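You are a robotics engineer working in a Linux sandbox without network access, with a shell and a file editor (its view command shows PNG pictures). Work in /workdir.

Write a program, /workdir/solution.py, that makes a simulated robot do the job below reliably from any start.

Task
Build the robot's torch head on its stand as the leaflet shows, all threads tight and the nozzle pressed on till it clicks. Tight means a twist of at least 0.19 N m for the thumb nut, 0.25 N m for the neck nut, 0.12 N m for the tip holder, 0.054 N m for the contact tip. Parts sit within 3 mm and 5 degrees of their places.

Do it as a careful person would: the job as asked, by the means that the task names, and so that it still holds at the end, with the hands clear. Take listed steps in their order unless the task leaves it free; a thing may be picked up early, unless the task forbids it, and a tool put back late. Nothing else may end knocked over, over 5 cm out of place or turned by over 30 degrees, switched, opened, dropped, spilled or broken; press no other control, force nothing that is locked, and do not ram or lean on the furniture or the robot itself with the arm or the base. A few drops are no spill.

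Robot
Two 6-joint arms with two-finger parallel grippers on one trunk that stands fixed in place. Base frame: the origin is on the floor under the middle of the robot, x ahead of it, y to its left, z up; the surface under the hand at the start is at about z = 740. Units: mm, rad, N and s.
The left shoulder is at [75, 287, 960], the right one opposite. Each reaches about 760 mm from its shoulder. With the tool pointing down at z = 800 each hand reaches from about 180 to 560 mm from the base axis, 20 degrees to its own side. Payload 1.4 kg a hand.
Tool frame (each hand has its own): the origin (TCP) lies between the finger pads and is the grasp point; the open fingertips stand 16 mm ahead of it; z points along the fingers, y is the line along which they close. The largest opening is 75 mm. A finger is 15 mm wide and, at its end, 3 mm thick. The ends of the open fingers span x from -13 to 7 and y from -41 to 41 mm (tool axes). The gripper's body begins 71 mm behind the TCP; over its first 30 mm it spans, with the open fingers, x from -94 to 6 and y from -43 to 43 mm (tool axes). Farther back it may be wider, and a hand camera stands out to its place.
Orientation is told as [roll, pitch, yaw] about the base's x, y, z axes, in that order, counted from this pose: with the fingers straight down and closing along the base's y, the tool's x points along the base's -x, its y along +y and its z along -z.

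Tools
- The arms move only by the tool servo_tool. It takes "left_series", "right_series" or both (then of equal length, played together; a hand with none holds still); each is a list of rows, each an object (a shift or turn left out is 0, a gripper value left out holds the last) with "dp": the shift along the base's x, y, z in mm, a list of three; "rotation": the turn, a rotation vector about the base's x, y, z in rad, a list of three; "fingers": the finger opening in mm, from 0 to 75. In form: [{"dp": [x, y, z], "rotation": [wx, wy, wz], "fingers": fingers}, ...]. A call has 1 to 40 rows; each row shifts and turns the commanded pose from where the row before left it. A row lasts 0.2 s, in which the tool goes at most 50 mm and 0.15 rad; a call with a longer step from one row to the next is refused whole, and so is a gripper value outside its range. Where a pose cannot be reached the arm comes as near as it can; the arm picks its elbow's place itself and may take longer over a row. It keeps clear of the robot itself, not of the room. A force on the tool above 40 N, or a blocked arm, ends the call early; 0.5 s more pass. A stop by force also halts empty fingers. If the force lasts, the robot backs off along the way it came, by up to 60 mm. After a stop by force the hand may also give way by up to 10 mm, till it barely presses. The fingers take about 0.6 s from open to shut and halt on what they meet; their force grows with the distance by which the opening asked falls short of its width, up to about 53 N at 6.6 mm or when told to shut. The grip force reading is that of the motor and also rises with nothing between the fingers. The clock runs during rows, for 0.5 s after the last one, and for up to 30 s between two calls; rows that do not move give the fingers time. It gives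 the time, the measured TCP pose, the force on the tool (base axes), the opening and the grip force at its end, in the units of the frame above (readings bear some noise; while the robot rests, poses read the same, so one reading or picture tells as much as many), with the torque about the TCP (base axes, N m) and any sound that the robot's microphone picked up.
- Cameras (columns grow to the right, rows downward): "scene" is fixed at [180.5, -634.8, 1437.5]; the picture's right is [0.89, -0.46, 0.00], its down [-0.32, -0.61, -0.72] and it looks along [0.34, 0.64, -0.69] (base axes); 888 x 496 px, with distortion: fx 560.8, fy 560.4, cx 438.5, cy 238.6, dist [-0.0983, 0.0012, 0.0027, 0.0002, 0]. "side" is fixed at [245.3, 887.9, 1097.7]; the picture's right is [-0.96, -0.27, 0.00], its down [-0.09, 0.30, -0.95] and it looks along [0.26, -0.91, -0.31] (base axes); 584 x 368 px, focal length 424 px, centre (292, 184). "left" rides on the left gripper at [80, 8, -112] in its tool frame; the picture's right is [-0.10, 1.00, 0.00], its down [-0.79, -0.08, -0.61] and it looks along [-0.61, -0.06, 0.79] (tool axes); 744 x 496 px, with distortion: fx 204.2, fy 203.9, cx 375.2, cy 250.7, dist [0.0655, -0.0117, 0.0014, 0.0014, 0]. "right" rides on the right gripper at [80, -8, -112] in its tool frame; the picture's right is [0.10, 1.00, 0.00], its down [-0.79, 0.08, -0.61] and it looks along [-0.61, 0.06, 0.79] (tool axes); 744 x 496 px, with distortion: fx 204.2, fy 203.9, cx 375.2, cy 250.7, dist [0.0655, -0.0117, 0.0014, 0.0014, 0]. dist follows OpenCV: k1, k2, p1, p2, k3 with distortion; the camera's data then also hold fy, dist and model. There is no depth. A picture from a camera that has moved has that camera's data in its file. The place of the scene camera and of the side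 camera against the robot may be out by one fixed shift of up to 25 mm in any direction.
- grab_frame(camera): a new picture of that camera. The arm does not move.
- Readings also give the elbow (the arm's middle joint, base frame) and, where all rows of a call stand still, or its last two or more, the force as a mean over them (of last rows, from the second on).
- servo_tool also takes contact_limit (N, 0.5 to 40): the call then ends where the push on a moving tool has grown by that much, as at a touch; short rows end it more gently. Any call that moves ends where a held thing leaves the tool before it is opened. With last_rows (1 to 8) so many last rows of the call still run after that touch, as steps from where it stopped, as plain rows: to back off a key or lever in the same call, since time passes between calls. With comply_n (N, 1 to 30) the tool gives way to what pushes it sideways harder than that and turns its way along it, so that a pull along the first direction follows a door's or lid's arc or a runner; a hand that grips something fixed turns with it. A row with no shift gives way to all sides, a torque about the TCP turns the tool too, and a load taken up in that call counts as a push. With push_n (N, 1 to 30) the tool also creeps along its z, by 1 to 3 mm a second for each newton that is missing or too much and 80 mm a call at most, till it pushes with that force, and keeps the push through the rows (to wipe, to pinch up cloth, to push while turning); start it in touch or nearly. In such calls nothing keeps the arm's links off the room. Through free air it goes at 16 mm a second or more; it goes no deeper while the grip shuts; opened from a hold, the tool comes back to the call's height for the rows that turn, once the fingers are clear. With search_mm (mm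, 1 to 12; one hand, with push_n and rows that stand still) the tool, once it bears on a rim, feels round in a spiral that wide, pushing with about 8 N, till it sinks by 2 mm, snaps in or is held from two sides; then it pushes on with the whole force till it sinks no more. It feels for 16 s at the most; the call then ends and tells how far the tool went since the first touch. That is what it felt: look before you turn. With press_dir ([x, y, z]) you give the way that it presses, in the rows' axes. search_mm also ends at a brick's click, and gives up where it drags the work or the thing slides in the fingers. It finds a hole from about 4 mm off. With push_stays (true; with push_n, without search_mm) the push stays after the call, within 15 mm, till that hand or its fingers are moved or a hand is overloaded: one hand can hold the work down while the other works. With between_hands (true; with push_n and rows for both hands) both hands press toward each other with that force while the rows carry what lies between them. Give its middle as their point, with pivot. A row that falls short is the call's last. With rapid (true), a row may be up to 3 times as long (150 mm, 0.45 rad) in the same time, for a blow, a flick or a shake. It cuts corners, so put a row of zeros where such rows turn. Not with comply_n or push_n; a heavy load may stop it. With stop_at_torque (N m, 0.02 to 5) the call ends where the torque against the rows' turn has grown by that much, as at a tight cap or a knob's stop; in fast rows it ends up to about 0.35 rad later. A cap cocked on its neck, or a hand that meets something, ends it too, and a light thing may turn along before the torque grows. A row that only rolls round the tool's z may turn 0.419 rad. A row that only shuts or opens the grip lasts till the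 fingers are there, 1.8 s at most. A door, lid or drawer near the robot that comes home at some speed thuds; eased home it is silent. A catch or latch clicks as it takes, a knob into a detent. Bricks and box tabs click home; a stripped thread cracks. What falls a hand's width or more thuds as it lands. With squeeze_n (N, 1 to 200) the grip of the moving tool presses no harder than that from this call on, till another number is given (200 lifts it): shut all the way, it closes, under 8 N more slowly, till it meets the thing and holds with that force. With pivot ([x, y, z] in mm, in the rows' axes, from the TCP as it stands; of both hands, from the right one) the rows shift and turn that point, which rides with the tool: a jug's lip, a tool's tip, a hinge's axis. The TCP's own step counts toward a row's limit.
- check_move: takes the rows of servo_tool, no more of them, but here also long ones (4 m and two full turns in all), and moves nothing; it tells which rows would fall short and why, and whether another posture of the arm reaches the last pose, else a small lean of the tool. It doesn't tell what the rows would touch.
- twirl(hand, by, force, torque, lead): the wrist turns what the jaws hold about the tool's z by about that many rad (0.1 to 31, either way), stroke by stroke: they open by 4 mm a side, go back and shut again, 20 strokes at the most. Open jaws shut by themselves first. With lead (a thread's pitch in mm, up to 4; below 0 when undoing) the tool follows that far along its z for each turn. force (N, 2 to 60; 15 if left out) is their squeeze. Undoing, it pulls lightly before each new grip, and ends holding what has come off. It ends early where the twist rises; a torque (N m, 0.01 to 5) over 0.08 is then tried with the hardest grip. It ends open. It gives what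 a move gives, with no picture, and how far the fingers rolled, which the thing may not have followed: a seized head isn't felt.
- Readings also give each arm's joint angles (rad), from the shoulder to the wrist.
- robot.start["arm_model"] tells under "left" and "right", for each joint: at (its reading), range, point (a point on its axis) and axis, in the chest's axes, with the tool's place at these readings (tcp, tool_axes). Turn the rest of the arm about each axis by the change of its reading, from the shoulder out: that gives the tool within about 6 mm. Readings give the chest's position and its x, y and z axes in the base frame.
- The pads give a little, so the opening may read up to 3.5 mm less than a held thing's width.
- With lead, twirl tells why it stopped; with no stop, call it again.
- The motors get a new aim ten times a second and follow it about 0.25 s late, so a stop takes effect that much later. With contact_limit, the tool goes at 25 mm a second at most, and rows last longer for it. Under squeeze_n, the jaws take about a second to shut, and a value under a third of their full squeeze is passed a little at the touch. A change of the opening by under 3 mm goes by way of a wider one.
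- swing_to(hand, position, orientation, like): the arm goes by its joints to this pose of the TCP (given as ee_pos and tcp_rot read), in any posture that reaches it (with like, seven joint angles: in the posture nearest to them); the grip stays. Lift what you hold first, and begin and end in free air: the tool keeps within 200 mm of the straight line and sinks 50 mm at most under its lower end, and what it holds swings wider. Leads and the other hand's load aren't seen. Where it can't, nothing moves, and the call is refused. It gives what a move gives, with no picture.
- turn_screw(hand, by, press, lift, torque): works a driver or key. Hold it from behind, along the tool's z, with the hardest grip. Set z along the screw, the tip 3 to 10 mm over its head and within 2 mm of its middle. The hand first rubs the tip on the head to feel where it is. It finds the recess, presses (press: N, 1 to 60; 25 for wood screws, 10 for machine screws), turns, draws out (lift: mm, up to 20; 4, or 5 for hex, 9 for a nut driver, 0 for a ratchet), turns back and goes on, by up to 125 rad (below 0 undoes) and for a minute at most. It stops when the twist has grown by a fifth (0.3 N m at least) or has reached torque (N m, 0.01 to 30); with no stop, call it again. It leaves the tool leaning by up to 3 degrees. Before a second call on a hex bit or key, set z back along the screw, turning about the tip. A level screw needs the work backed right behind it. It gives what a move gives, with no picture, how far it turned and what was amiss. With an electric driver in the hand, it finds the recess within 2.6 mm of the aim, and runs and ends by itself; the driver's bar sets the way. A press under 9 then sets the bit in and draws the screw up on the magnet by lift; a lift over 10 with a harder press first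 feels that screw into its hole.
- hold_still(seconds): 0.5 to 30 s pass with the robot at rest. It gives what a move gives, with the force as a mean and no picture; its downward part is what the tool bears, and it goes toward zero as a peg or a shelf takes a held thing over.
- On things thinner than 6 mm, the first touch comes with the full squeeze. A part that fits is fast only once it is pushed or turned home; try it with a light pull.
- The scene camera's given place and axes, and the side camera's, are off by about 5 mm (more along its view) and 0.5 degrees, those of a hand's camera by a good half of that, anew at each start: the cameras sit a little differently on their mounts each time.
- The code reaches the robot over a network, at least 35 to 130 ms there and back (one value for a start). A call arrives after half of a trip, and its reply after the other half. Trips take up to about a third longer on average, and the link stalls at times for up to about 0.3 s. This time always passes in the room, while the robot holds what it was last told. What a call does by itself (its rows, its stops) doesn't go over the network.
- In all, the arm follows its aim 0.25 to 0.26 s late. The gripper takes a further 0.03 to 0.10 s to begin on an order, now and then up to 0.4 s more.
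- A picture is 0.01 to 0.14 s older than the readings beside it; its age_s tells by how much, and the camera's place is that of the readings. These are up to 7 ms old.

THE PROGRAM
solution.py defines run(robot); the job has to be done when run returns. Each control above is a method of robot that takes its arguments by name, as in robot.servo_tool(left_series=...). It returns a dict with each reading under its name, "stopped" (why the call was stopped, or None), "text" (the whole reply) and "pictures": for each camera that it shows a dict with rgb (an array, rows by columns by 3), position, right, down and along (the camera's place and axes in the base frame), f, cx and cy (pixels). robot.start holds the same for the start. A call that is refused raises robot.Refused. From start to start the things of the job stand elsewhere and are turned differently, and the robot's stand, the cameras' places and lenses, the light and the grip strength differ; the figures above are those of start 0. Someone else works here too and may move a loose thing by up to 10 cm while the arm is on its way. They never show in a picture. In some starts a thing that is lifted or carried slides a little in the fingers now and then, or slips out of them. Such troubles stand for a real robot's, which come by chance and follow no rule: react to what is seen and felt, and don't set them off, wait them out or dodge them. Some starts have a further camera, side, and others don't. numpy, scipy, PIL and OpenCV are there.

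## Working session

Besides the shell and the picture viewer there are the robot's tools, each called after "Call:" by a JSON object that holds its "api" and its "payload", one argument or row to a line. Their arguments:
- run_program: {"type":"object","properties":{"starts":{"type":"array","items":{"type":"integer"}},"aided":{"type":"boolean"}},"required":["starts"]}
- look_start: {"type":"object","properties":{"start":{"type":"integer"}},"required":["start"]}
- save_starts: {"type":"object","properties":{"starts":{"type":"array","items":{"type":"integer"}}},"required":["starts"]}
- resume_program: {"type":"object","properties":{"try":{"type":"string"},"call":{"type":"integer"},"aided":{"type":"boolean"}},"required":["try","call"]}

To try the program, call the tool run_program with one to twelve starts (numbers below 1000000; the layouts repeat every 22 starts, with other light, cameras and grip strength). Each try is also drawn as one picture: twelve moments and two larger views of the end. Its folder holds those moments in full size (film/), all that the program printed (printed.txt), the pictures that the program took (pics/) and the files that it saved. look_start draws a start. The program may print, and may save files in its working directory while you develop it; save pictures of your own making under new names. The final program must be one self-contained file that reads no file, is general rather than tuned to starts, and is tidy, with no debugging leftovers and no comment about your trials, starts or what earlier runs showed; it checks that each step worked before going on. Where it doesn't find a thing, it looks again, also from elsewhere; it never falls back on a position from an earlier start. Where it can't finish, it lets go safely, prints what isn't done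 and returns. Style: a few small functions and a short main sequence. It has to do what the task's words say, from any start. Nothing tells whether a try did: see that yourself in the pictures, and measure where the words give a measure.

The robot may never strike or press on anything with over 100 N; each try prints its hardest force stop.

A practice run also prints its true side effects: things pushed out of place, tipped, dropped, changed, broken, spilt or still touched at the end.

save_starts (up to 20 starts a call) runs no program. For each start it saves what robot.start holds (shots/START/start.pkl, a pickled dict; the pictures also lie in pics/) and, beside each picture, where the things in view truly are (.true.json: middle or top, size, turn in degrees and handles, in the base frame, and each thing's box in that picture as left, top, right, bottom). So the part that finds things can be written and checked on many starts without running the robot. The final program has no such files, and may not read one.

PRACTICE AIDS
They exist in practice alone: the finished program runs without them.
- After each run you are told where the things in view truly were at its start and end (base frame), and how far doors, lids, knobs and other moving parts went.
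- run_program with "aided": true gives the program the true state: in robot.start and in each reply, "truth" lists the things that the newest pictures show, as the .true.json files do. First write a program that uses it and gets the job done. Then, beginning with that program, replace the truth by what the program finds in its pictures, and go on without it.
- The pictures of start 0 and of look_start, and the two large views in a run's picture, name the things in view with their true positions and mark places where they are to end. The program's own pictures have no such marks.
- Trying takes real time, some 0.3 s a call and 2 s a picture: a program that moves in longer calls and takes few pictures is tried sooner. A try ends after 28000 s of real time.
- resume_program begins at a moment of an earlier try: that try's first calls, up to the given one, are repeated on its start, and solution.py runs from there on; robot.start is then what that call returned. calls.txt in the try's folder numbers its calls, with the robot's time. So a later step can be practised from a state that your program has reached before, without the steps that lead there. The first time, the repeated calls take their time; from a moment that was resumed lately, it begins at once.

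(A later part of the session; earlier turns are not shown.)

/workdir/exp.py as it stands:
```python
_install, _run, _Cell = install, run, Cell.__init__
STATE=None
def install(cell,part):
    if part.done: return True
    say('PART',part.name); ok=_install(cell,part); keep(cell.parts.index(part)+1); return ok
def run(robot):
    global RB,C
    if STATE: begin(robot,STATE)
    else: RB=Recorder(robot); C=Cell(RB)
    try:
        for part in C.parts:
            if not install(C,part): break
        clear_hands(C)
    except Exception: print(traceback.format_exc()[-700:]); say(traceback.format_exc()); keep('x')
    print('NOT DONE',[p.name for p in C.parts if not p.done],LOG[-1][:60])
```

Call:
{"api": "run_program", "payload": {
  "starts": [66,67,68,69,70,71,72,73]
}}

```text
start 66: the program ran to its end; ended at 2763 s after 1321 calls; force stops 0; side effects: none; picture: runs/044_start66/film.png
truly, at the start (base frame, mm): insulating plate middle [340.0, 234.0, 745.0], turned 81.0 degrees; torch body middle [334.0, -47.0, 766.0], turned -141.0 degrees; rubber boot middle [616.0, 336.0, 755.0], turned 130.0 degrees; torch neck middle [570.0, -155.0, 808.0], turned -90.0 degrees; wire liner middle [570.0, -215.0, 768.0], turned -90.0 degrees; insulator sleeve middle [303.0, -259.0, 747.0], turned -19.0 degrees; gas diffuser middle [607.0, -104.0, 746.0], turned -173.0 degrees; thumb nut middle [594.0, 96.0, 749.0], turned 169.0 degrees; thumb nut middle [287.0, 435.0, 749.0], turned -5.0 degrees; neck nut middle [420.0, -338.0, 749.0], turned -171.0 degrees; tip holder middle [486.0, -124.0, 758.0], turned 170.0 degrees; contact tip middle [570.0, -270.0, 791.0], turned -90.0 degrees; gas nozzle middle [392.0, -184.0, 777.0], turned -43.0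 degrees
truly, at the end (base frame, mm): insulating plate middle [491.0, 1.0, 773.0], turned 90.0 degrees; torch body middle [491.0, 0.0, 804.0], turned -90.0 degrees; rubber boot middle [491.0, -1.0, 801.0], turned 83.0 degrees; torch neck middle [491.0, 0.0, 856.0], turned -90.0 degrees; insulator sleeve middle [491.0, 0.0, 883.0], turned 52.0 degrees; gas diffuser middle [491.0, 0.0, 919.0], turned -149.0 degrees; thumb nut middle [490.0, -50.0, 795.0], turned 80.0 degrees; thumb nut middle [490.0, 50.0, 795.0], turned -127.0 degrees; neck nut middle [491.0, 0.0, 829.0], turned -151.0 degrees; tip holder middle [491.0, 0.0, 908.0], turned 136.0 degrees; gas nozzle middle [490.0, -1.0, 917.0], turned -23.0 degrees
rubber boot: the rubber boot is 4 mm from its place
insulator sleeve: the fingers missed the insulator sleeve
NOT DONE []  1319  3061 state 13 calls 1319 cpu 189 MB 258

start 67: the program ran to its end; ended at 1961 s after 759 calls; force stops 1, the hardest at 42 N; side effects: th boot is still touched; th neck is still touched; picture: runs/044_start67/film.png
truly, at the start (base frame, mm): insulating plate middle [475.0, 368.0, 745.0], turned 146.0 degrees; torch body middle [327.0, 175.0, 766.0], turned -180.0 degrees; rubber boot middle [632.0, 403.0, 755.0], turned -48.0 degrees; torch neck middle [570.0, -5.0, 808.0], turned -90.0 degrees; wire liner middle [570.0, -65.0, 768.0], turned -90.0 degrees; insulator sleeve middle [627.0, -253.0, 747.0], turned -39.0 degrees; gas diffuser middle [458.0, -205.0, 746.0], turned -44.0 degrees; thumb nut middle [442.0, 609.0, 749.0], turned 104.0 degrees; thumb nut middle [437.0, 548.0, 749.0], turned 64.0 degrees; neck nut middle [572.0, 130.0, 749.0], turned 114.0 degrees; tip holder middle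 [611.0, -176.0, 758.0], turned -105.0 degrees; contact tip middle [570.0, -120.0, 791.0], turned -90.0 degrees; gas nozzle middle [430.0, 142.0, 777.0], turned 79.0 degrees
truly, at the end (base frame, mm): insulating plate middle [490.0, 149.0, 773.0], turned 90.0 degrees; torch body middle [491.0, 150.0, 804.0], turned -90.0 degrees; rubber boot middle [210.0, 538.0, 973.0], turned 4.0 degrees; torch neck middle [224.0, 537.0, 982.0], turned -27.0 degrees; wire liner middle [570.0, -65.0, 768.0], turned -90.0 degrees; insulator sleeve middle [627.0, -253.0, 747.0], turned -39.0 degrees; gas diffuser middle [458.0, -205.0, 746.0], turned -44.0 degrees; thumb nut middle [490.0, 200.0, 795.0], turned -13.0 degrees; thumb nut middle [490.0, 100.0, 795.0], turned -55.0 degrees; neck nut middle [572.0, 130.0, 749.0], turned 114.0 degrees; tip holder middle [611.0, -176.0, 758.0], turned -105.0 degrees; contact tip middle [570.0, -120.0, 791.0], turned -90.0 degrees; gas nozzle middle [430.0, 142.0, 777.0], turned 79.0 degrees
torch neck: the torch neck is not where it was
torch neck: the torch neck has left the fingers
torch neck: the fingers missed the torch neck
torch neck: the torch neck is not to be seen
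torch neck: the fingers missed the torch neck
torch neck: the fingers missed the torch neck
NOT DONE ['torch neck', 'neck nut', 'wire liner', 'insulator sleeve', 'tip holder', 'gas diffuser', 'contact tip', 'gas nozzle']   756  1520 state 6 calls 756 cpu 163 MB 255

start 68: the program ran to its end; ended at 2575 s after 1274 calls; force stops 0; side effects: none; picture: runs/044_start68/film.png
truly, at the start (base frame, mm): insulating plate middle [276.0, 270.0, 745.0], turned 108.0 degrees; torch body middle [542.0, 234.0, 766.0], turned 31.0 degrees; rubber boot middle [641.0, 386.0, 755.0], turned 47.0 degrees; torch neck middle [570.0, -105.0, 808.0], turned -90.0 degrees; wire liner middle [570.0, -165.0, 768.0], turned -90.0 degrees; insulator sleeve middle [421.0, -171.0, 747.0], turned -28.0 degrees; gas diffuser middle [563.0, 102.0, 746.0], turned -148.0 degrees; thumb nut middle [582.0, 495.0, 749.0], turned -35.0 degrees; thumb nut middle [391.0, 100.0, 749.0], turned 23.0 degrees; neck nut middle [493.0, -252.0, 749.0], turned 111.0 degrees; tip holder middle [492.0, -79.0, 758.0], turned 58.0 degrees; contact tip middle [570.0, -220.0, 791.0], turned -90.0 degrees; gas nozzle middle [368.0, -26.0, 777.0], turned 160.0 degrees
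truly, at the end (base frame, mm): insulating plate middle [490.0, 51.0, 773.0], turned 90.0 degrees; torch body middle [491.0, 50.0, 804.0], turned 90.0 degrees; rubber boot middle [491.0, 50.0, 801.0], turned 1.0 degrees; torch neck middle [490.0, 50.0, 856.0], turned -90.0 degrees; insulator sleeve middle [491.0, 51.0, 883.0], turned -6.0 degrees; gas diffuser middle [490.0, 50.0, 919.0], turned -149.0 degrees; thumb nut middle [490.0, 0.0, 795.0], turned -153.0 degrees; thumb nut middle [490.0, 100.0, 795.0], turned -11.0 degrees; neck nut middle [491.0, 50.0, 829.0], turned 131.0 degrees; tip holder middle [490.0, 50.0, 908.0], turned 45.0 degrees; contact tip middle [490.0, 50.0, 934.0], turned -67.0 degrees; gas nozzle middle [490.0, 51.0, 916.0], turned -178.0 degrees
NOT DONE []  1272  2795 state 13 calls 1272 cpu 162 MB 242

start 69: the program ran to its end; ended at 2982 s after 1354 calls; force stops 5, the hardest at 51 N; side effects: none; picture: runs/044_start69/film.png
truly, at the start (base frame, mm): insulating plate middle [334.0, 59.0, 745.0], turned 114.0 degrees; torch body middle [509.0, 485.0, 766.0], turned -100.0 degrees; rubber boot middle [321.0, 249.0, 755.0], turned 96.0 degrees; torch neck middle [570.0, -155.0, 808.0], turned -90.0 degrees; wire liner middle [570.0, -215.0, 768.0], turned -90.0 degrees; insulator sleeve middle [422.0, 11.0, 747.0], turned -71.0 degrees; gas diffuser middle [309.0, -210.0, 746.0], turned 22.0 degrees; thumb nut middle [547.0, 120.0, 749.0], turned 174.0 degrees; thumb nut middle [553.0, 22.0, 749.0], turned -140.0 degrees; neck nut middle [562.0, -373.0, 749.0], turned -88.0 degrees; tip holder middle [614.0, 8.0, 758.0], turned -153.0 degrees; contact tip middle [570.0, -270.0, 791.0], turned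 -90.0 degrees; gas nozzle middle [346.0, -159.0, 777.0], turned 111.0 degrees
truly, at the end (base frame, mm): insulating plate middle [491.0, 0.0, 773.0], turned 90.0 degrees; torch body middle [491.0, 0.0, 804.0], turned -90.0 degrees; rubber boot middle [491.0, 0.0, 801.0], turned 102.0 degrees; torch neck middle [491.0, 0.0, 856.0], turned -89.0 degrees; wire liner middle [491.0, 1.0, 886.0], turned -72.0 degrees; insulator sleeve middle [491.0, 0.0, 883.0], turned -33.0 degrees; gas diffuser middle [490.0, 0.0, 919.0], turned -15.0 degrees; thumb nut middle [490.0, -50.0, 795.0], turned 159.0 degrees; thumb nut middle [490.0, 50.0, 795.0], turned 149.0 degrees; neck nut middle [491.0, 0.0, 829.0], turned -67.0 degrees; contact tip middle [491.0, 0.0, 934.0], turned -58.0 degrees; gas nozzle middle [490.0, 1.0, 916.0], turned 116.0 degrees
gas diffuser: the fingers missed the gas diffuser
gas diffuser: the fingers missed the gas diffuser
NOT DONE []  1352  3256 state 13 calls 1352 cpu 192 MB 251

start 70: the program ran to its end; ended at 2669 s after 1237 calls; force stops 0; side effects: none; picture: runs/044_start70/film.png
truly, at the start (base frame, mm): insulating plate middle [256.0, 155.0, 745.0], turned -17.0 degrees; torch body middle [361.0, -1.0, 766.0], turned 35.0 degrees; rubber boot middle [303.0, 286.0, 755.0], turned -141.0 degrees; torch neck middle [570.0, -205.0, 808.0], turned -90.0 degrees; wire liner middle [570.0, -265.0, 768.0], turned -90.0 degrees; insulator sleeve middle [435.0, -204.0, 747.0], turned -179.0 degrees; gas diffuser middle [605.0, 48.0, 746.0], turned -51.0 degrees; thumb nut middle [567.0, 258.0, 749.0], turned 134.0 degrees; thumb nut middle [488.0, 372.0, 749.0], turned 118.0 degrees; neck nut middle [508.0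, -424.0, 749.0], turned 114.0 degrees; tip holder middle [606.0, -21.0, 758.0], turned 175.0 degrees; contact tip middle [570.0, -320.0, 791.0], turned -90.0 degrees; gas nozzle middle [654.0, -330.0, 777.0], turned 32.0 degrees
truly, at the end (base frame, mm): insulating plate middle [490.0, -49.0, 773.0], turned -90.0 degrees; torch body middle [491.0, -50.0, 804.0], turned 90.0 degrees; rubber boot middle [491.0, -50.0, 801.0], turned -168.0 degrees; torch neck middle [490.0, -50.0, 856.0], turned -90.0 degrees; insulator sleeve middle [491.0, -50.0, 883.0], turned -154.0 degrees; gas diffuser middle [490.0, -51.0, 919.0], turned -62.0 degrees; thumb nut middle [490.0, -100.0, 795.0], turned 37.0 degrees; thumb nut middle [490.0, 0.0, 795.0], turned 32.0 degrees; neck nut middle [491.0, -50.0, 829.0], turned 135.0 degrees; tip holder middle [490.0, -50.0, 908.0], turned 162.0 degrees; gas nozzle middle [490.0, -50.0, 917.0], turned 74.0 degrees
thumb nut: the thumb nut is not where it was
NOT DONE []  1235  2775 state 13 calls 1235 cpu 171 MB 258

start 71: the program ran to its end; ended at 2974 s after 1387 calls; force stops 0; side effects: none; picture: runs/044_start71/film.png
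truly, at the start (base frame, mm): insulating plate middle [489.0, 389.0, 745.0], turned 51.0 degrees; torch body middle [697.0, 389.0, 766.0], turned 179.0 degrees; rubber boot middle [343.0, 491.0, 755.0], turned 106.0 degrees; torch neck middle [570.0, -55.0, 808.0], turned -90.0 degrees; wire liner middle [570.0, -115.0, 768.0], turned -90.0 degrees; insulator sleeve middle [650.0, -14.0, 747.0], turned 91.0 degrees; gas diffuser middle [519.0, 294.0, 746.0], turned 38.0 degrees; thumb nut middle [497.0, 552.0, 749.0], turned -171.0 degrees; thumb nut middle [613.0, 171.0, 749.0], turned -100.0 degrees; neck nut middle [425.0, 106.0, 749.0], turned -159.0 degrees; tip holder middle [562.0, 16.0, 758.0], turned 26.0 degrees; contact tip middle [570.0, -170.0, 791.0], turned -90.0 degrees; gas nozzle middle [378.0, 14.0, 777.0], turned -58.0 degrees
truly, at the end (base frame, mm): insulating plate middle [490.0, 99.0, 773.0], turned -90.0 degrees; torch body middle [490.0, 100.0, 804.0], turned 90.0 degrees; rubber boot middle [491.0, 99.0, 801.0], turned 25.0 degrees; torch neck middle [490.0, 100.0, 856.0], turned -90.0 degrees; wire liner middle [635.0, 17.0, 744.0], turned 70.0 degrees; insulator sleeve middle [491.0, 100.0, 883.0], turned 148.0 degrees; gas diffuser middle [479.0, 135.0, 796.0], turned 154.0 degrees; thumb nut middle [490.0, 150.0, 795.0], turned 82.0 degrees; thumb nut middle [490.0, 50.0, 795.0], turned -171.0 degrees; neck nut middle [490.0, 100.0, 829.0], turned 149.0 degrees; tip holder middle [490.0, 100.0, 908.0], turned -25.0 degrees; contact tip middle [539.0, 202.0, 745.0], turned -158.0 degrees; gas nozzle middle [378.0, 14.0, 777.0], turned -58.0 degrees
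contact tip: the contact tip is not on the torch
contact tip: the contact tip is not where it was
contact tip: the contact tip is not where it was
contact tip: the fingers missed the contact tip
contact tip: the contact tip is not where it was
contact tip: the contact tip is not where it was
NOT DONE ['contact tip', 'gas nozzle']  1385  3075 state 12 calls 1385 cpu 218 MB 257

start 72: the program ran to its end; ended at 2727 s after 1345 calls; force stops 0; side effects: none; picture: runs/044_start72/film.png
truly, at the start (base frame, mm): insulating plate middle [359.0, 209.0, 745.0], turned 33.0 degrees; torch body middle [572.0, 254.0, 766.0], turned 124.0 degrees; rubber boot middle [464.0, 417.0, 755.0], turned 32.0 degrees; torch neck middle [570.0, -105.0, 808.0], turned -90.0 degrees; wire liner middle [570.0, -165.0, 768.0], turned -90.0 degrees; insulator sleeve middle [324.0, 49.0, 747.0], turned 99.0 degrees; gas diffuser middle [382.0, -65.0, 746.0], turned -58.0 degrees; thumb nut middle [690.0, 385.0, 749.0], turned -136.0 degrees; thumb nut middle [381.0, 120.0, 749.0], turned 51.0 degrees; neck nut middle [397.0, -199.0, 749.0], turned -22.0 degrees; tip holder middle [588.0, 96.0, 758.0], turned -147.0 degrees; contact tip middle [570.0, -220.0, 791.0], turned -90.0 degrees; gas nozzle middle [472.0, -269.0, 777.0], turned -57.0 degrees
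truly, at the end (base frame, mm): insulating plate middle [490.0, 51.0, 773.0], turned 90.0 degrees; torch body middle [490.0, 49.0, 804.0], turned 90.0 degrees; rubber boot middle [491.0, 49.0, 801.0], turned -29.0 degrees; torch neck middle [490.0, 49.0, 856.0], turned -90.0 degrees; insulator sleeve middle [491.0, 49.0, 883.0], turned 121.0 degrees; gas diffuser middle [491.0, 50.0, 919.0], turned -34.0 degrees; thumb nut middle [490.0, 0.0, 795.0], turned 107.0 degrees; thumb nut middle [490.0, 100.0, 795.0], turned 18.0 degrees; neck nut middle [490.0, 49.0, 829.0], turned -21.0 degrees; tip holder middle [490.0, 49.0, 908.0], turned -150.0 degrees; contact tip middle [490.0, 49.0, 934.0], turned -52.0 degrees; gas nozzle middle [490.0, 50.0, 916.0], turned -15.0 degrees
NOT DONE []  1343  3265 state 13 calls 1343 cpu 171 MB 238

start 73: the program ran to its end; ended at 2042 s after 799 calls; force stops 3, the hardest at 40 N; side effects: none; picture: runs/044_start73/film.png
truly, at the start (base frame, mm): insulating plate middle [338.0, 163.0, 745.0], turned -15.0 degrees; torch body middle [649.0, 501.0, 766.0], turned -36.0 degrees; rubber boot middle [416.0, 330.0, 755.0], turned -63.0 degrees; torch neck middle [570.0, -5.0, 808.0], turned -90.0 degrees; insulator sleeve middle [468.0, -10.0, 747.0], turned -139.0 degrees; gas diffuser middle [352.0, -53.0, 746.0], turned -75.0 degrees; thumb nut middle [544.0, 574.0, 749.0], turned -28.0 degrees; thumb nut middle [508.0, 425.0, 749.0], turned -132.0 degrees; neck nut middle [535.0, -239.0, 749.0], turned 54.0 degrees; tip holder middle [511.0, -94.0, 758.0], turned 89.0 degrees; contact tip middle [570.0, -120.0, 791.0], turned -90.0 degrees; gas nozzle middle [480.0, -138.0, 777.0], turned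 167.0 degrees
truly, at the end (base frame, mm): insulating plate middle [490.0, 150.0, 773.0], turned -90.0 degrees; torch body middle [491.0, 149.0, 804.0], turned -90.0 degrees; rubber boot middle [486.0, -7.0, 765.0], turned -84.0 degrees; torch neck middle [474.0, -7.0, 758.0], turned -88.0 degrees; wire liner middle [570.0, -65.0, 768.0], turned -90.0 degrees; insulator sleeve middle [442.0, -9.0, 747.0], turned -132.0 degrees; gas diffuser middle [352.0, -53.0, 746.0], turned -75.0 degrees; thumb nut middle [490.0, 200.0, 795.0], turned -131.0 degrees; thumb nut middle [490.0, 100.0, 795.0], turned 144.0 degrees; neck nut middle [535.0, -239.0, 749.0], turned 54.0 degrees; tip holder middle [511.0, -94.0, 758.0], turned 89.0 degrees; contact tip middle [570.0, -120.0, 791.0], turned -90.0 degrees; gas nozzle middle [480.0, -138.0, 777.0], turned 167.0 degrees
insulating plate: the insulating plate has left the fingers
thumb nut: the thumb nut is not where it was
torch neck: the torch neck is not where it was
torch neck: the left arm did not get through: stopped in row 5 (left hand): the force on the tool passed its limit at 40 N (the readings are from after the stop); the commanded pose is now the measured one
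torch neck: the torch neck has left the fingers
torch neck: the torch neck is not to be seen
torch neck: the fingers missed the torch neck
torch neck: the torch neck is not to be seen
NOT DONE ['torch neck', 'neck nut', 'wire liner', 'insulator sleeve', 'tip holder', 'gas diffuser', 'contact tip', 'gas nozzle']   798  1641 state 6 calls 798 cpu 207 MB 258
```

```bash
cd /workdir; ls; ls src; wc -l src/*.py lab.py exp.py; cat mk.sh; cat lg.sh
```

```text
M_005_start0.pkl
M_005_start2.pkl
T_005_start0.pkl
T_005_start2.pkl
X_005_start0.pkl
__pycache__
ba.py
cal.py
dims.py
dry.py
exp.py
exp2.py
exp_guard.py
exp_survey.py
fitk.py
kin.py
lab.py
lg.sh
lib0.py
mask_left.png
mask_right.png
mk.sh
mkstate.py
o1.txt
o2.txt
off.py
pics
plot.py
prof.py
rect.py
runs
sfm.py
shots
show.py
solution.py
src
src_old1
start0
t1.py
t10.py
t11.py
t12.py
t13.py
t2.py
t20.py
t21.py
t22.py
t23.py
t24.py
t25.py
t3.py
t4.py
t5.py
t6.py
t7.py
t8.py
t9.py
top.txt
v
vis.py
a_geom.py
b_arm.py
c_bench.py
d_shape.py
dev.py
e_parts.py
f_find.py
g_plan.py
h_cell.py
i_handle.py
j_main.py
  135 src/a_geom.py
  184 src/b_arm.py
  158 src/c_bench.py
  179 src/d_shape.py
   35 src/dev.py
   85 src/e_parts.py
   88 src/f_find.py
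  108 src/g_plan.py
  166 src/h_cell.py
  340 src/i_handle.py
  140 src/j_main.py
   27 lab.py
   15 exp.py
 1660 total
#!/bin/bash
cd /workdir; cat src/[a-y]_*.py src/dev.py lab.py ${1:-exp.py} > solution.py; python3 -m py_compile solution.py
#!/bin/bash
# lg.sh RUNDIR-suffix [from-call] [to-call]
f=$(ls -d /workdir/runs/*$1 | tail -1)
awk -v a=${2:-0} -v b=${3:-99999} '$1>=a && $1<=b' $f/log.txt | sed 's/  */ /g; s/\[ /[/g; s/ \]/]/g' | cut -c1-150
```

```bash
cd /workdir; cat src/a_geom.py src/b_arm.py src/c_bench.py
```

```text
"""Builds the robot torch head on its stand, in the order of the leaflet.

Lengths are mm and angles rad. A pose is a pair (position, rotation matrix) in the bench's frame.
"""
import functools
import itertools
from dataclasses import dataclass

import cv2
import numpy as np
from scipy import ndimage
from scipy.spatial import ConvexHull
from scipy.spatial.distance import cdist
from scipy.spatial.transform import Rotation

TABLE = 740.0
UP = np.array([0.0, 0.0, 1.0])
DOWN = np.diag([-1.0, 1.0, -1.0])
norm = np.linalg.norm


class Trouble(Exception):
    """A step that did not work out."""


# ---------------------------------------------------------------- geometry

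def turn(vector):
    return cv2.Rodrigues(np.asarray(vector, float))[0]


def turn_between(a, b):
    """The rotation vector that takes the axes a to the axes b."""
    m = b @ a.T
    sine = np.array([m[2, 1] - m[1, 2], m[0, 2] - m[2, 0], m[1, 0] - m[0, 1]]) / 2
    size = np.sqrt(sine @ sine) + 1e-12
    return sine * (np.arctan2(size, (m.trace() - 1) / 2) / size)


def tool_axes(yaw, pitch):
    """Fingers that close along a level line and lean from straight down toward the heading yaw."""
    return turn([0, 0, yaw]) @ turn([0, -pitch, 0]) @ DOWN


def gap(a, b):
    """The shift and the turn from pose a to pose b, as six numbers."""
    return np.r_[b[0] - a[0], turn_between(a[1], b[1])]


def moved(pose, step):
    return pose[0] + step[:3], turn(step[3:]) @ pose[1]


def shifted(pose, shift):
    return pose[0] + shift, pose[1]


def attach(pose, inner):
    return pose[0] + pose[1] @ inner[0], pose[1] @ inner[1]


def local(pose, points):
    """The x, the y and the z of points in the pose's own axes."""
    at, axes = (part.astype(points.dtype) for part in pose)
    return (axes.T @ points.reshape(-1, 3).T - (at @ axes)[:, None]).reshape(3, *points.shape[:-1])


def inverse(pose):
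    return -pose[1].T @ pose[0], pose[1].T


def line(a, b, mm, rad):
    """Poses from a (left out) to b, at most so far apart."""
    step = gap(a, b)
    n = int(max(norm(step[:3]) / mm, norm(step[3:]) / rad)) + 1
    return [moved(a, step * (i + 1) / n) for i in range(n)]


def wrapped(angle, period=2 * np.pi):
    return (angle + period / 2) % period - period / 2


def derivative(function, x, step=1e-4):
    """The value of a function of a vector, and its Jacobian."""
    value = function(x)
    return value, np.stack([(function(x + step * e) - value) / step for e in np.eye(len(x))], -1)


# ---------------------------------------------------------------- pictures

class View:
    """A picture with the pose of its camera."""

    def __init__(self, picture):
        self.raw, self.gain = np.asarray(picture["rgb"], np.uint8), np.ones(3, np.float32)
        axes = np.array([picture["right"], picture["down"], picture["along"]], float).T
        self.pose = np.array(picture["position"], float), Rotation.from_matrix(axes).as_matrix()
        self.focal = float(picture["f"]), float(picture.get("fy", picture["f"]))
        self.centre = float(picture["cx"]), float(picture["cy"])
        self.dist = [float(term) for term in picture.get("dist", [0] * 5)]
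        self.hands = []

    @property
    def rgb(self):
        return self.raw * self.gain

    def project(self, points):
        x, y, depth = local(self.pose, points)
        x, y = (side / np.maximum(depth, 1) for side in (x, y))
        r2 = x * x + y * y
        k1, k2, p1, p2, _ = self.dist
        gain = 1 + r2 * (k1 + r2 * k2) + 2 * (p1 * y + p2 * x)
        column = np.where((r2 < 4.2) & (depth > 1), (x * gain + p2 * r2) * self.focal[0] + self.centre[0], -1e4)
        return np.stack([column, (y * gain + p1 * r2) * self.focal[1] + self.centre[1]], -1)

    def sight(self, points):
        """Directions to points in the camera's axes, at unit depth."""
        q = (points - self.pose[0]) @ self.pose[1]
        return q / q[..., 2:]


def sample(image, pixels, outside=0):
    """The image's values at pixels of any shape."""
    flat = pixels.reshape(-1, 2).astype(np.float32)
    padded = np.vstack([flat, np.zeros((1024 - len(flat) % 1024, 2), np.float32)]).reshape(-1, 1024, 2)
    values = cv2.remap(image, padded, None, cv2.INTER_LINEAR, borderValue=(outside,) * 4)
    return values.reshape(-1, *image.shape[2:])[:len(flat)].reshape(pixels.shape[:-1] + image.shape[2:])


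def blur(image, sigma):
    return cv2.GaussianBlur(image, (0, 0), sigma)


def disc(radius):
    return cv2.getStructuringElement(cv2.MORPH_ELLIPSE, (2 * radius + 1,) * 2)


# ---------------------------------------------------------------- the arms

# An arm's errors: joint zeros, camera shift and turn, base shift and tilt, sag of joints 2 to 5 per N m.
USUAL_ERRORS = np.radians(np.r_[0, 0.7, [0] * 14, -0.9, 0.015, 0.01, 0.56, 0.76])
ERROR_SPREAD = np.r_[0.03, 0.012, 0.015, 0.05, 0.025, 0.04, [2.8] * 3, [0.004] * 3, [2.5] * 3, 0.004, 0.008,
                     0.0003, 0.0007, 0.002, 0.003]
SHOULDER, WRIST = np.array([20, 0, 40.9]), np.array([-44, 0, -166.3])
LINKS = np.array([264.0, 252.24, 74.0])
LINK_WEIGHTS = np.array([14.4, 9.6, 4.6, 3.9, 6.9])
STICKING = np.radians([0.03, 0.15, 0.03, 0.42, 0.35, 0.5])
FULL_OPEN = 75.0


class Chain:
    """An arm's kinematics, as its motors read them and as they truly are.

    Its angles are the bearing, the three bends in the arm's plane, the wrist's swing out of it, and the roll.
    """

    def __init__(self, model, chest):
        joints = [0, 1, 3, 4, 5, 6]
        self.base = np.array(model["point"][0]) + chest
        q = self.solve((np.array(model["tcp"]) + chest, np.transpose(model["tool_axes"])))
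        signs = np.sign(np.sum(np.array(model["axis"])[joints] * self.forward(q)[2], axis=1))
        self.range = np.sort((np.array(model["range"]).T - model["at"])[:, joints] * signs + q, axis=0)

    def forward(self, q):
        """The tool's pose; the places of shoulder, elbow, forearm's end and wrist; the joints' axes."""
        slopes, swung = np.cumsum(q[1:4]), turn(UP * q[0])
        places = self.base + np.cumsum([SHOULDER, *(LINKS * [np.sin(slopes), 0 * slopes, np.cos(slopes)]).T], 0) @ swung.T
        bent = swung @ turn([0, slopes[2] - np.pi, 0])
        axes = bent @ turn([q[4], 0, 0]) @ turn(UP * q[5]) @ DOWN
        return (places[3] - axes @ WRIST, axes), places, np.array([UP, *[swung[:, 1]] * 3, bent[:, 0], -axes[:, 2]])

    def solve(self, pose):
        """The angles that reach the pose, or None."""
        wrist = pose[0] + pose[1] @ WRIST - self.base
        bearing = np.arctan2(wrist[1], wrist[0])
        m = turn(-UP * bearing) @ pose[1] @ DOWN
        slope = np.arctan2(m[0, 2], m[2, 2]) + np.pi
        out = np.hypot(*wrist[:2]) - SHOULDER[0] - LINKS[2] * np.sin(slope)
        up = wrist[2] - SHOULDER[2] - LINKS[2] * np.cos(slope)
        cosine = (out ** 2 + up ** 2 - LINKS[:2] @ LINKS[:2]) / (2 * LINKS[0] * LINKS[1])
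        if abs(cosine) > 1.0005:
            return None
        elbow = np.arccos(np.clip(cosine, -1, 1))
        lean = np.arctan2(out, up) - np.arctan2(LINKS[1] * np.sin(elbow), LINKS[0] + LINKS[1] * np.cos(elbow))
        return np.array([bearing, lean, elbow, slope - lean - elbow, -np.arcsin(m[1, 2]), np.arctan2(m[1, 0], m[1, 1])])

    def bending(self, q, errors):
        """By how much the joints truly stand off their readings."""
        tool, places, axes = self.forward(q)
        masses = np.vstack([(places[:3] + places[1:]) / 2, tool[0] + [[-44, 0, -130], [-40, 0, -90]] @ tool[1].T])
        levers = np.array([LINK_WEIGHTS[i:] @ (masses[i:] - places[i]) for i in range(4)]) / 1000
        return errors[:6] + np.r_[0, errors[17:] * (levers[:, 0] * axes[1:5, 1] - levers[:, 1] * axes[1:5, 0]), 0]

    def true_pose(self, q, errors):
        return displaced(self.forward(q + self.bending(q, errors))[0], np.r_[errors[12:17], 0], self.base)

    def true_solve(self, pose, errors):
        q = self.solve(displaced(shifted(pose, -errors[12:15]), np.r_[0, 0, 0, -errors[15:17], 0], self.base))
        return None if q is None else q - self.bending(q - errors[:6], errors)


class Arm:
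    """One arm, told and asked in true poses."""

    def __init__(self, robot, side):
        self.robot, self.side, self.sign = robot, side, 1 if side == "left" else -1
        self.chain = Chain(robot.start["arm_model"][side], np.array(robot.start["chest position"]))
        self.errors, self.offset, self.clicks = USUAL_ERRORS, np.zeros(6), 0
        self.mount = self.holds = self.held = None
        self.note(robot.start)
        self.command = self.read_pose

    def note(self, reply):
        self.reply = reply
        self.read_pose = self.read("ee_pos"), Rotation.from_euler("xyz", self.read("tcp_rot")).as_matrix() @ DOWN
        self.q = self.chain.solve(self.read_pose)

    def read(self, name):
        return np.array(self.reply[f"{self.side}_{name}"], float)

    @property
    def pose(self):
        return self.pose_at(self.q)

    @property
    def opening(self):
        return float(self.read("opening"))

    def pose_at(self, q):
        return moved(self.chain.true_pose(q, self.errors), self.offset)

    def bearing(self, point):
        return np.arctan2(point[1] - self.chain.base[1], point[0] - self.chain.base[0])

    def load(self, pose):
        """What the hand holds, as a list of things, with the tool at this pose."""
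        return [] if self.holds is None else [(self.holds.shape, attach(pose, self.held))]

    def reach(self, pose, margin=1.0):
        """The angles that reach the pose at ease, or None."""
        q = self.chain.true_solve(moved(pose, -self.offset), self.errors)
        spare = margin * np.array([0.1, 0.1, 0.2, 0.07, 0.1, 0.08])
        if q is not None and q[2] > 0.25 * margin and np.all((self.chain.range[0] + spare < q) & (q < self.chain.range[1] - spare)):
            return q

    def camera_pose(self, tool, errors):
        return attach(tool, (self.mount[0] + errors[6:9], turn(errors[9:12]) @ self.mount[1]))

    def trust(self, view):
        """Takes the view's pose as the truth about the hand."""
        tool = attach(view.pose, inverse(self.camera_pose(standing(0, 0, 0), self.errors)))
        self.offset = gap(self.chain.true_pose(self.q, self.errors), tool)

    def send(self, aims, wait=0, fingers=None, **options):
        """Leads the command through these joint angles, then rests for some rows; tells why it stopped, if it did."""
        rows = []
        for q in aims:
            for pose in line(self.command, self.chain.forward(q)[0], 45, 0.14):
                step = gap(self.command, pose)
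                rows.append({"dp": step[:3].round(1).tolist(), "rotation": step[3:].round(3).tolist()})
                self.command = moved(self.command, np.r_[rows[-1]["dp"], rows[-1]["rotation"]])
        rows += [{"dp": [0, 0, 0]} for _ in range(wait)]
        if fingers is not None:
            rows[0]["fingers"] = float(fingers)
        for first in range(0, len(rows), 40):
            self.note(self.robot.servo_tool(**{f"{self.side}_series": rows[first:first + 40]}, **options))
            text = self.reply["text"]
            stopped = self.reply["stopped"] or "out of reach" in text and "out of reach"
            self.clicks += any(row.startswith("heard") and ("snap" in row or "click" in row) for row in text.split("\n"))
            if stopped:
                self.command = self.read_pose
            if self.holds and (self.opening < self.holds.width - 4 or "left the tool" in text):
                lost, self.holds = self.holds, None
                raise Trouble(f"the {lost.name} has left the fingers")
            if stopped:
                return stopped

    def grip(self, opening, squeeze=200):
        self.send([], 1, fingers=min(opening, FULL_OPEN), squeeze_n=squeeze)

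    def follow(self, poses, wait=3, **options):
        """Goes through true poses, a row for each, ahead of each joint by what its friction holds back."""
        aims, q = [], self.q
        for pose in poses:
            last, q = q, self.reach(pose, 0)
            if q is None:
                raise Trouble(f"the {self.side} arm does not reach {pose[0].round()}")
            aims.append(q + STICKING * np.clip((q - last) / 0.002, -1, 1))
        return self.send(aims, wait, **options)

    def go(self, pose, mm=12, rad=0.1, **options):
        return self.follow(line(self.pose, pose, mm, rad), **options)

    def nudge(self, shift, drop):
        """Goes on downward, and shifts the tool a little by the two joints that stick least."""
        q = self.chain.solve(shifted(self.command, -UP * drop))
        slope = derivative(lambda q: self.chain.forward(q)[0][0], q)[1]
        q[[0, 2]] += np.linalg.solve(slope[:2, [0, 2]], shift)
        return self.send([q], 1)

    def settle(self, goal, within=1.0, tries=3):
        """Brings the free hand to the pose, and learns from each miss where its command stands."""
        for attempt in range(tries):
            miss = gap(self.pose, goal)
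            if norm(miss[:3]) < within and norm(miss[3:]) < 0.025:
                return
            if attempt and norm(miss[:3]) < 25:
                self.command = moved(self.command, -0.4 * miss)
            self.go(goal)

    def look(self):
        """A picture from the hand, placed by the kinematics."""
        view = View(self.robot.grab_frame(camera=self.side)["pictures"][self.side])
        if self.mount is None:
            self.mount = attach(inverse(self.read_pose), view.pose)
        view.arm, view.q = self, self.chain.solve(attach(view.pose, inverse(self.mount)))
        view.pose = self.camera_pose(self.pose_at(view.q), self.errors)
        balance(view)
        return view


# ---------------------------------------------------------------- the bench as a measuring surface

BENCH_COLOUR = np.array([80.0, 96.0, 72.0])
CELL = 1.25
GRID = np.stack([*np.meshgrid(np.arange(170, 900, CELL), np.arange(-720, 820, CELL), indexing="ij")], -1)
GRID = np.concatenate([GRID, np.full_like(GRID[..., :1], TABLE)], -1).astype(np.float32)


def greenness(rgb):
    logs = np.log(rgb + 4)
    return logs[..., 1] - (logs[..., 0] + logs[..., 2]) / 2


def balance(view):
    """Scales the picture's colours so that the bench has its usual one, and marks the bench's pixels."""
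    soft = blur(view.rgb, 1.0)
    green = (greenness(soft) > 0.12) & (soft[..., 1] > 25) & (soft[..., 1] > soft[..., 0])
    if green.sum() > 2000:
        view.gain = (BENCH_COLOUR / np.median(soft[green][::7], axis=0)).astype(np.float32)
    soft = blur(view.rgb, 0.6)
    view.bench = np.uint8((greenness(soft) > 0.115) & (soft[..., 1] > 1.07 * soft[..., 0]) & (soft[..., 1] > 14))


def texture(view):
    """The bench's grain as seen from straight above: grid window, grain and its weight."""
    height = view.pose[0][2] - TABLE
    reach = min(2.8 * height + 30, 680)
    low = np.maximum((view.pose[0][:2] - reach - GRID[0, 0, :2]) / CELL, 0).astype(int)
    high = np.maximum((view.pose[0][:2] + reach - GRID[0, 0, :2]) / CELL, low + 16).astype(int)
    window = np.s_[low[0]:high[0], low[1]:high[1]]
    coarse = GRID[window][::8, ::8]
    shown = np.argwhere((sample(view.bench, view.project(coarse)) > 0) & (norm(coarse - view.pose[0], axis=-1) < reach))
    if len(shown):
        low, high = low + 8 * shown.min(0), low + 8 * shown.max(0) + 16
        window = np.s_[low[0]:high[0], low[1]:high[1]]
    pixels, distance = view.project(GRID[window]), np.sqrt((local(view.pose, GRID[window]) ** 2).sum(0))
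    clear = cv2.erode(view.bench, disc(3)).astype(np.float32)
    seen = ((sample(clear, pixels) > 0.99) & (distance < reach)).astype(np.float32)
    light = sample(np.log(view.raw @ view.gain + 10), pixels) * seen
    fine, coarse = (blur(light, s) / (blur(seen, s) + 1e-4) for s in (0.8, 5))
    weight = seen * blur(seen, 3) ** 2 * np.minimum(1, 5e4 * height / distance ** 3 * 1.5)
    return window, (fine - coarse) * seen, weight.astype(np.float32)


def specks(view):
    """Features of the grain: where they seem to lie, their lines of sight, and their descriptors."""
    window, grain, weight = texture(view)
    image = np.clip(128 + 1100 * grain, 0, 255).astype(np.uint8)
    keys, codes = cv2.SIFT_create(1200, contrastThreshold=0.02).detectAndCompute(
        image, cv2.erode((weight > 0).astype(np.uint8), disc(3)))
    points = np.tile(GRID[window][0, 0].astype(float), (len(keys), 1))
    points[:, :2] += CELL * (np.reshape([key.pt[::-1] for key in keys], (-1, 2)) - 0.25)
    return points, view.sight(points), codes


def common_specks(a, b):
    """The lines of sight, in each of two pictures, to the features that both show."""
    pairs = np.zeros((0, 2), int)
    if min(len(a[0]), len(b[0])) > 20:
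        near = (cdist(a[0], b[0]) < 110).astype(np.uint8)
        best = [m[0] for m in cv2.BFMatcher().knnMatch(a[2], b[2], 2, mask=near)
                if len(m) == 2 and m[0].distance < 0.78 * m[1].distance]
        if len(best) >= 14:
            pairs = np.array([(m.queryIdx, m.trainIdx) for m in best])
            good = cv2.findHomography(a[0][pairs[:, 0], :2], b[0][pairs[:, 1], :2], cv2.RANSAC, 1.5)[1].ravel() > 0
            pairs = pairs[good & (good.sum() >= 14)]
    pairs = pairs[::len(pairs) // 80 + 1]
    return a[1][pairs[:, 0]], b[1][pairs[:, 1]]


def disagreement(poses, sights):
    """How far, in pixels, two cameras disagree about points on the bench."""
    rays = [sight @ axes.T for (_, axes), sight in zip(poses, sights)]
    points = sum(at + ray * (TABLE - at[2]) / ray[:, 2:] for (at, _), ray in zip(poses, rays)) / 2
    seen = [(points - at) @ axes for at, axes in poses]
    return 204 * np.hstack([(q / q[:, 2:] - sight)[:, :2] for q, sight in zip(seen, sights)])


def calibrate(arms, views):
    """Finds the true pose of each view and the errors of each arm from the grain that the views share."""
    features = [specks(view) for view in views]
    ties = [(i, j, common_specks(features[i], features[j])) for i in range(len(views)) for j in range(i)]
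    ties = [tie for tie in ties if len(tie[2][0])]
    count, size = 6 * len(views), len(ERROR_SPREAD)
    play = np.array([0.5, 0.5, 0.4, 0.0015, 0.0015, 0.002])
    for tolerance in (40, 20, 8, 3, 1.5, 0.8, 0.6, 0.6):
        normal, pull = np.zeros((count + 2 * size,) * 2), np.zeros(count + 2 * size)

        def add(index, miss, slope):
            normal[np.ix_(index, index)] += slope.T @ slope
            pull[index] -= slope.T @ miss

        for i, j, sights in ties:
            miss, slope = derivative(lambda x: disagreement(
                [moved(views[i].pose, x[:6]), moved(views[j].pose, x[6:])], sights), np.zeros(12), 1e-6)
            weight = 2 / np.hypot(1, norm(miss, axis=1, keepdims=True) / tolerance)
            add(np.r_[6 * i:6 * i + 6, 6 * j:6 * j + 6], (miss * weight).ravel(),
                (slope * weight[..., None]).reshape(-1, 12))
        for k, arm in enumerate(arms):
            index = count + k * size + np.arange(size)
            add(index, (arm.errors - USUAL_ERRORS) / ERROR_SPREAD, np.diag(1 / ERROR_SPREAD))
            for i, view in enumerate(views):
                if view.arm is arm:
                    miss, slope = derivative(lambda e: gap(view.pose, arm.camera_pose(
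                        arm.chain.true_pose(view.q, e), e)) / play, arm.errors, 1e-6)
                    add(np.r_[6 * i:6 * i + 6, index], miss, np.hstack([-np.diag(1 / play), slope]))
        step = np.linalg.solve(normal, pull)
        for view, change in zip(views, step[:count].reshape(-1, 6)):
            view.pose = moved(view.pose, change)
        for arm, change in zip(arms, step[count:].reshape(2, -1)):
            arm.errors = arm.errors + change
    tied = {i for tie in ties for i in tie[:2]}
    return [view for i, view in enumerate(views) if i in tied]


class Bench:
    """A map of the bench's grain, by which a picture tells exactly where its camera was."""

    def __init__(self, views):
        self.total, self.weight = (np.zeros(GRID.shape[:2], np.float32) for _ in range(2))
        for view in views:
            self.add(view)

    def add(self, view):
        window, grain, weight = texture(view)
        self.total[window] += grain * weight
        self.weight[window] += weight

    def place(self, view):
        """Corrects the view's pose; tells how well the grain then agrees (0 to 1)."""
        window, grain, weight = texture(view)
        known = self.total[window] / (self.weight[window] + 0.02)
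        weight = weight * self.weight[window] / (self.weight[window] + 0.1)
        cells = np.argwhere(weight > 0.03)
        if len(cells) < 1500:
            return 0.0
        cells = cells[::len(cells) // 40000 + 1]
        guess, origin = view.pose, GRID[window][0, 0, :2]
        sights, weight = view.sight(GRID[window][tuple(cells.T)]), weight[tuple(cells.T)]
        stiffness = np.diag(1 / np.array([1.5, 1.5, 0.8, 0.004, 0.004, 0.004]) ** 2)
        for sigma in (2.5, 2.5, 1.2, 1.2, 0.5, 0.5, 0.5):
            seen, model = blur(grain, sigma)[tuple(cells.T)], blur(known, sigma)
            rays = sights @ view.pose[1].T
            rays *= (TABLE - view.pose[0][2]) / rays[:, 2:]
            value, gx, gy = sample(np.dstack([model, *np.gradient(model, CELL)]),
                                   ((view.pose[0][:2] + rays[:, :2] - origin) / CELL)[:, ::-1]).T
            along = np.c_[gx, gy, -(gx * rays[:, 0] + gy * rays[:, 1]) / rays[:, 2]]
            slope, miss = np.hstack([along, np.cross(rays, along)]), seen - value
            noise = 1.5 * np.median(np.abs(miss)) + 1e-6
            trust = weight / (1 + (miss / (3 * noise)) ** 2) / (12 * noise ** 2)
            view.pose = moved(view.pose, np.linalg.solve(
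                (slope.T * trust) @ slope + stiffness, slope.T @ (trust * miss) - stiffness @ gap(guess, view.pose)))
        agreement = (trust * seen) @ value / np.sqrt((trust @ seen ** 2) * (trust @ value ** 2) + 1e-12)
        if agreement < 0.3:
            view.pose = guess
        return agreement
```

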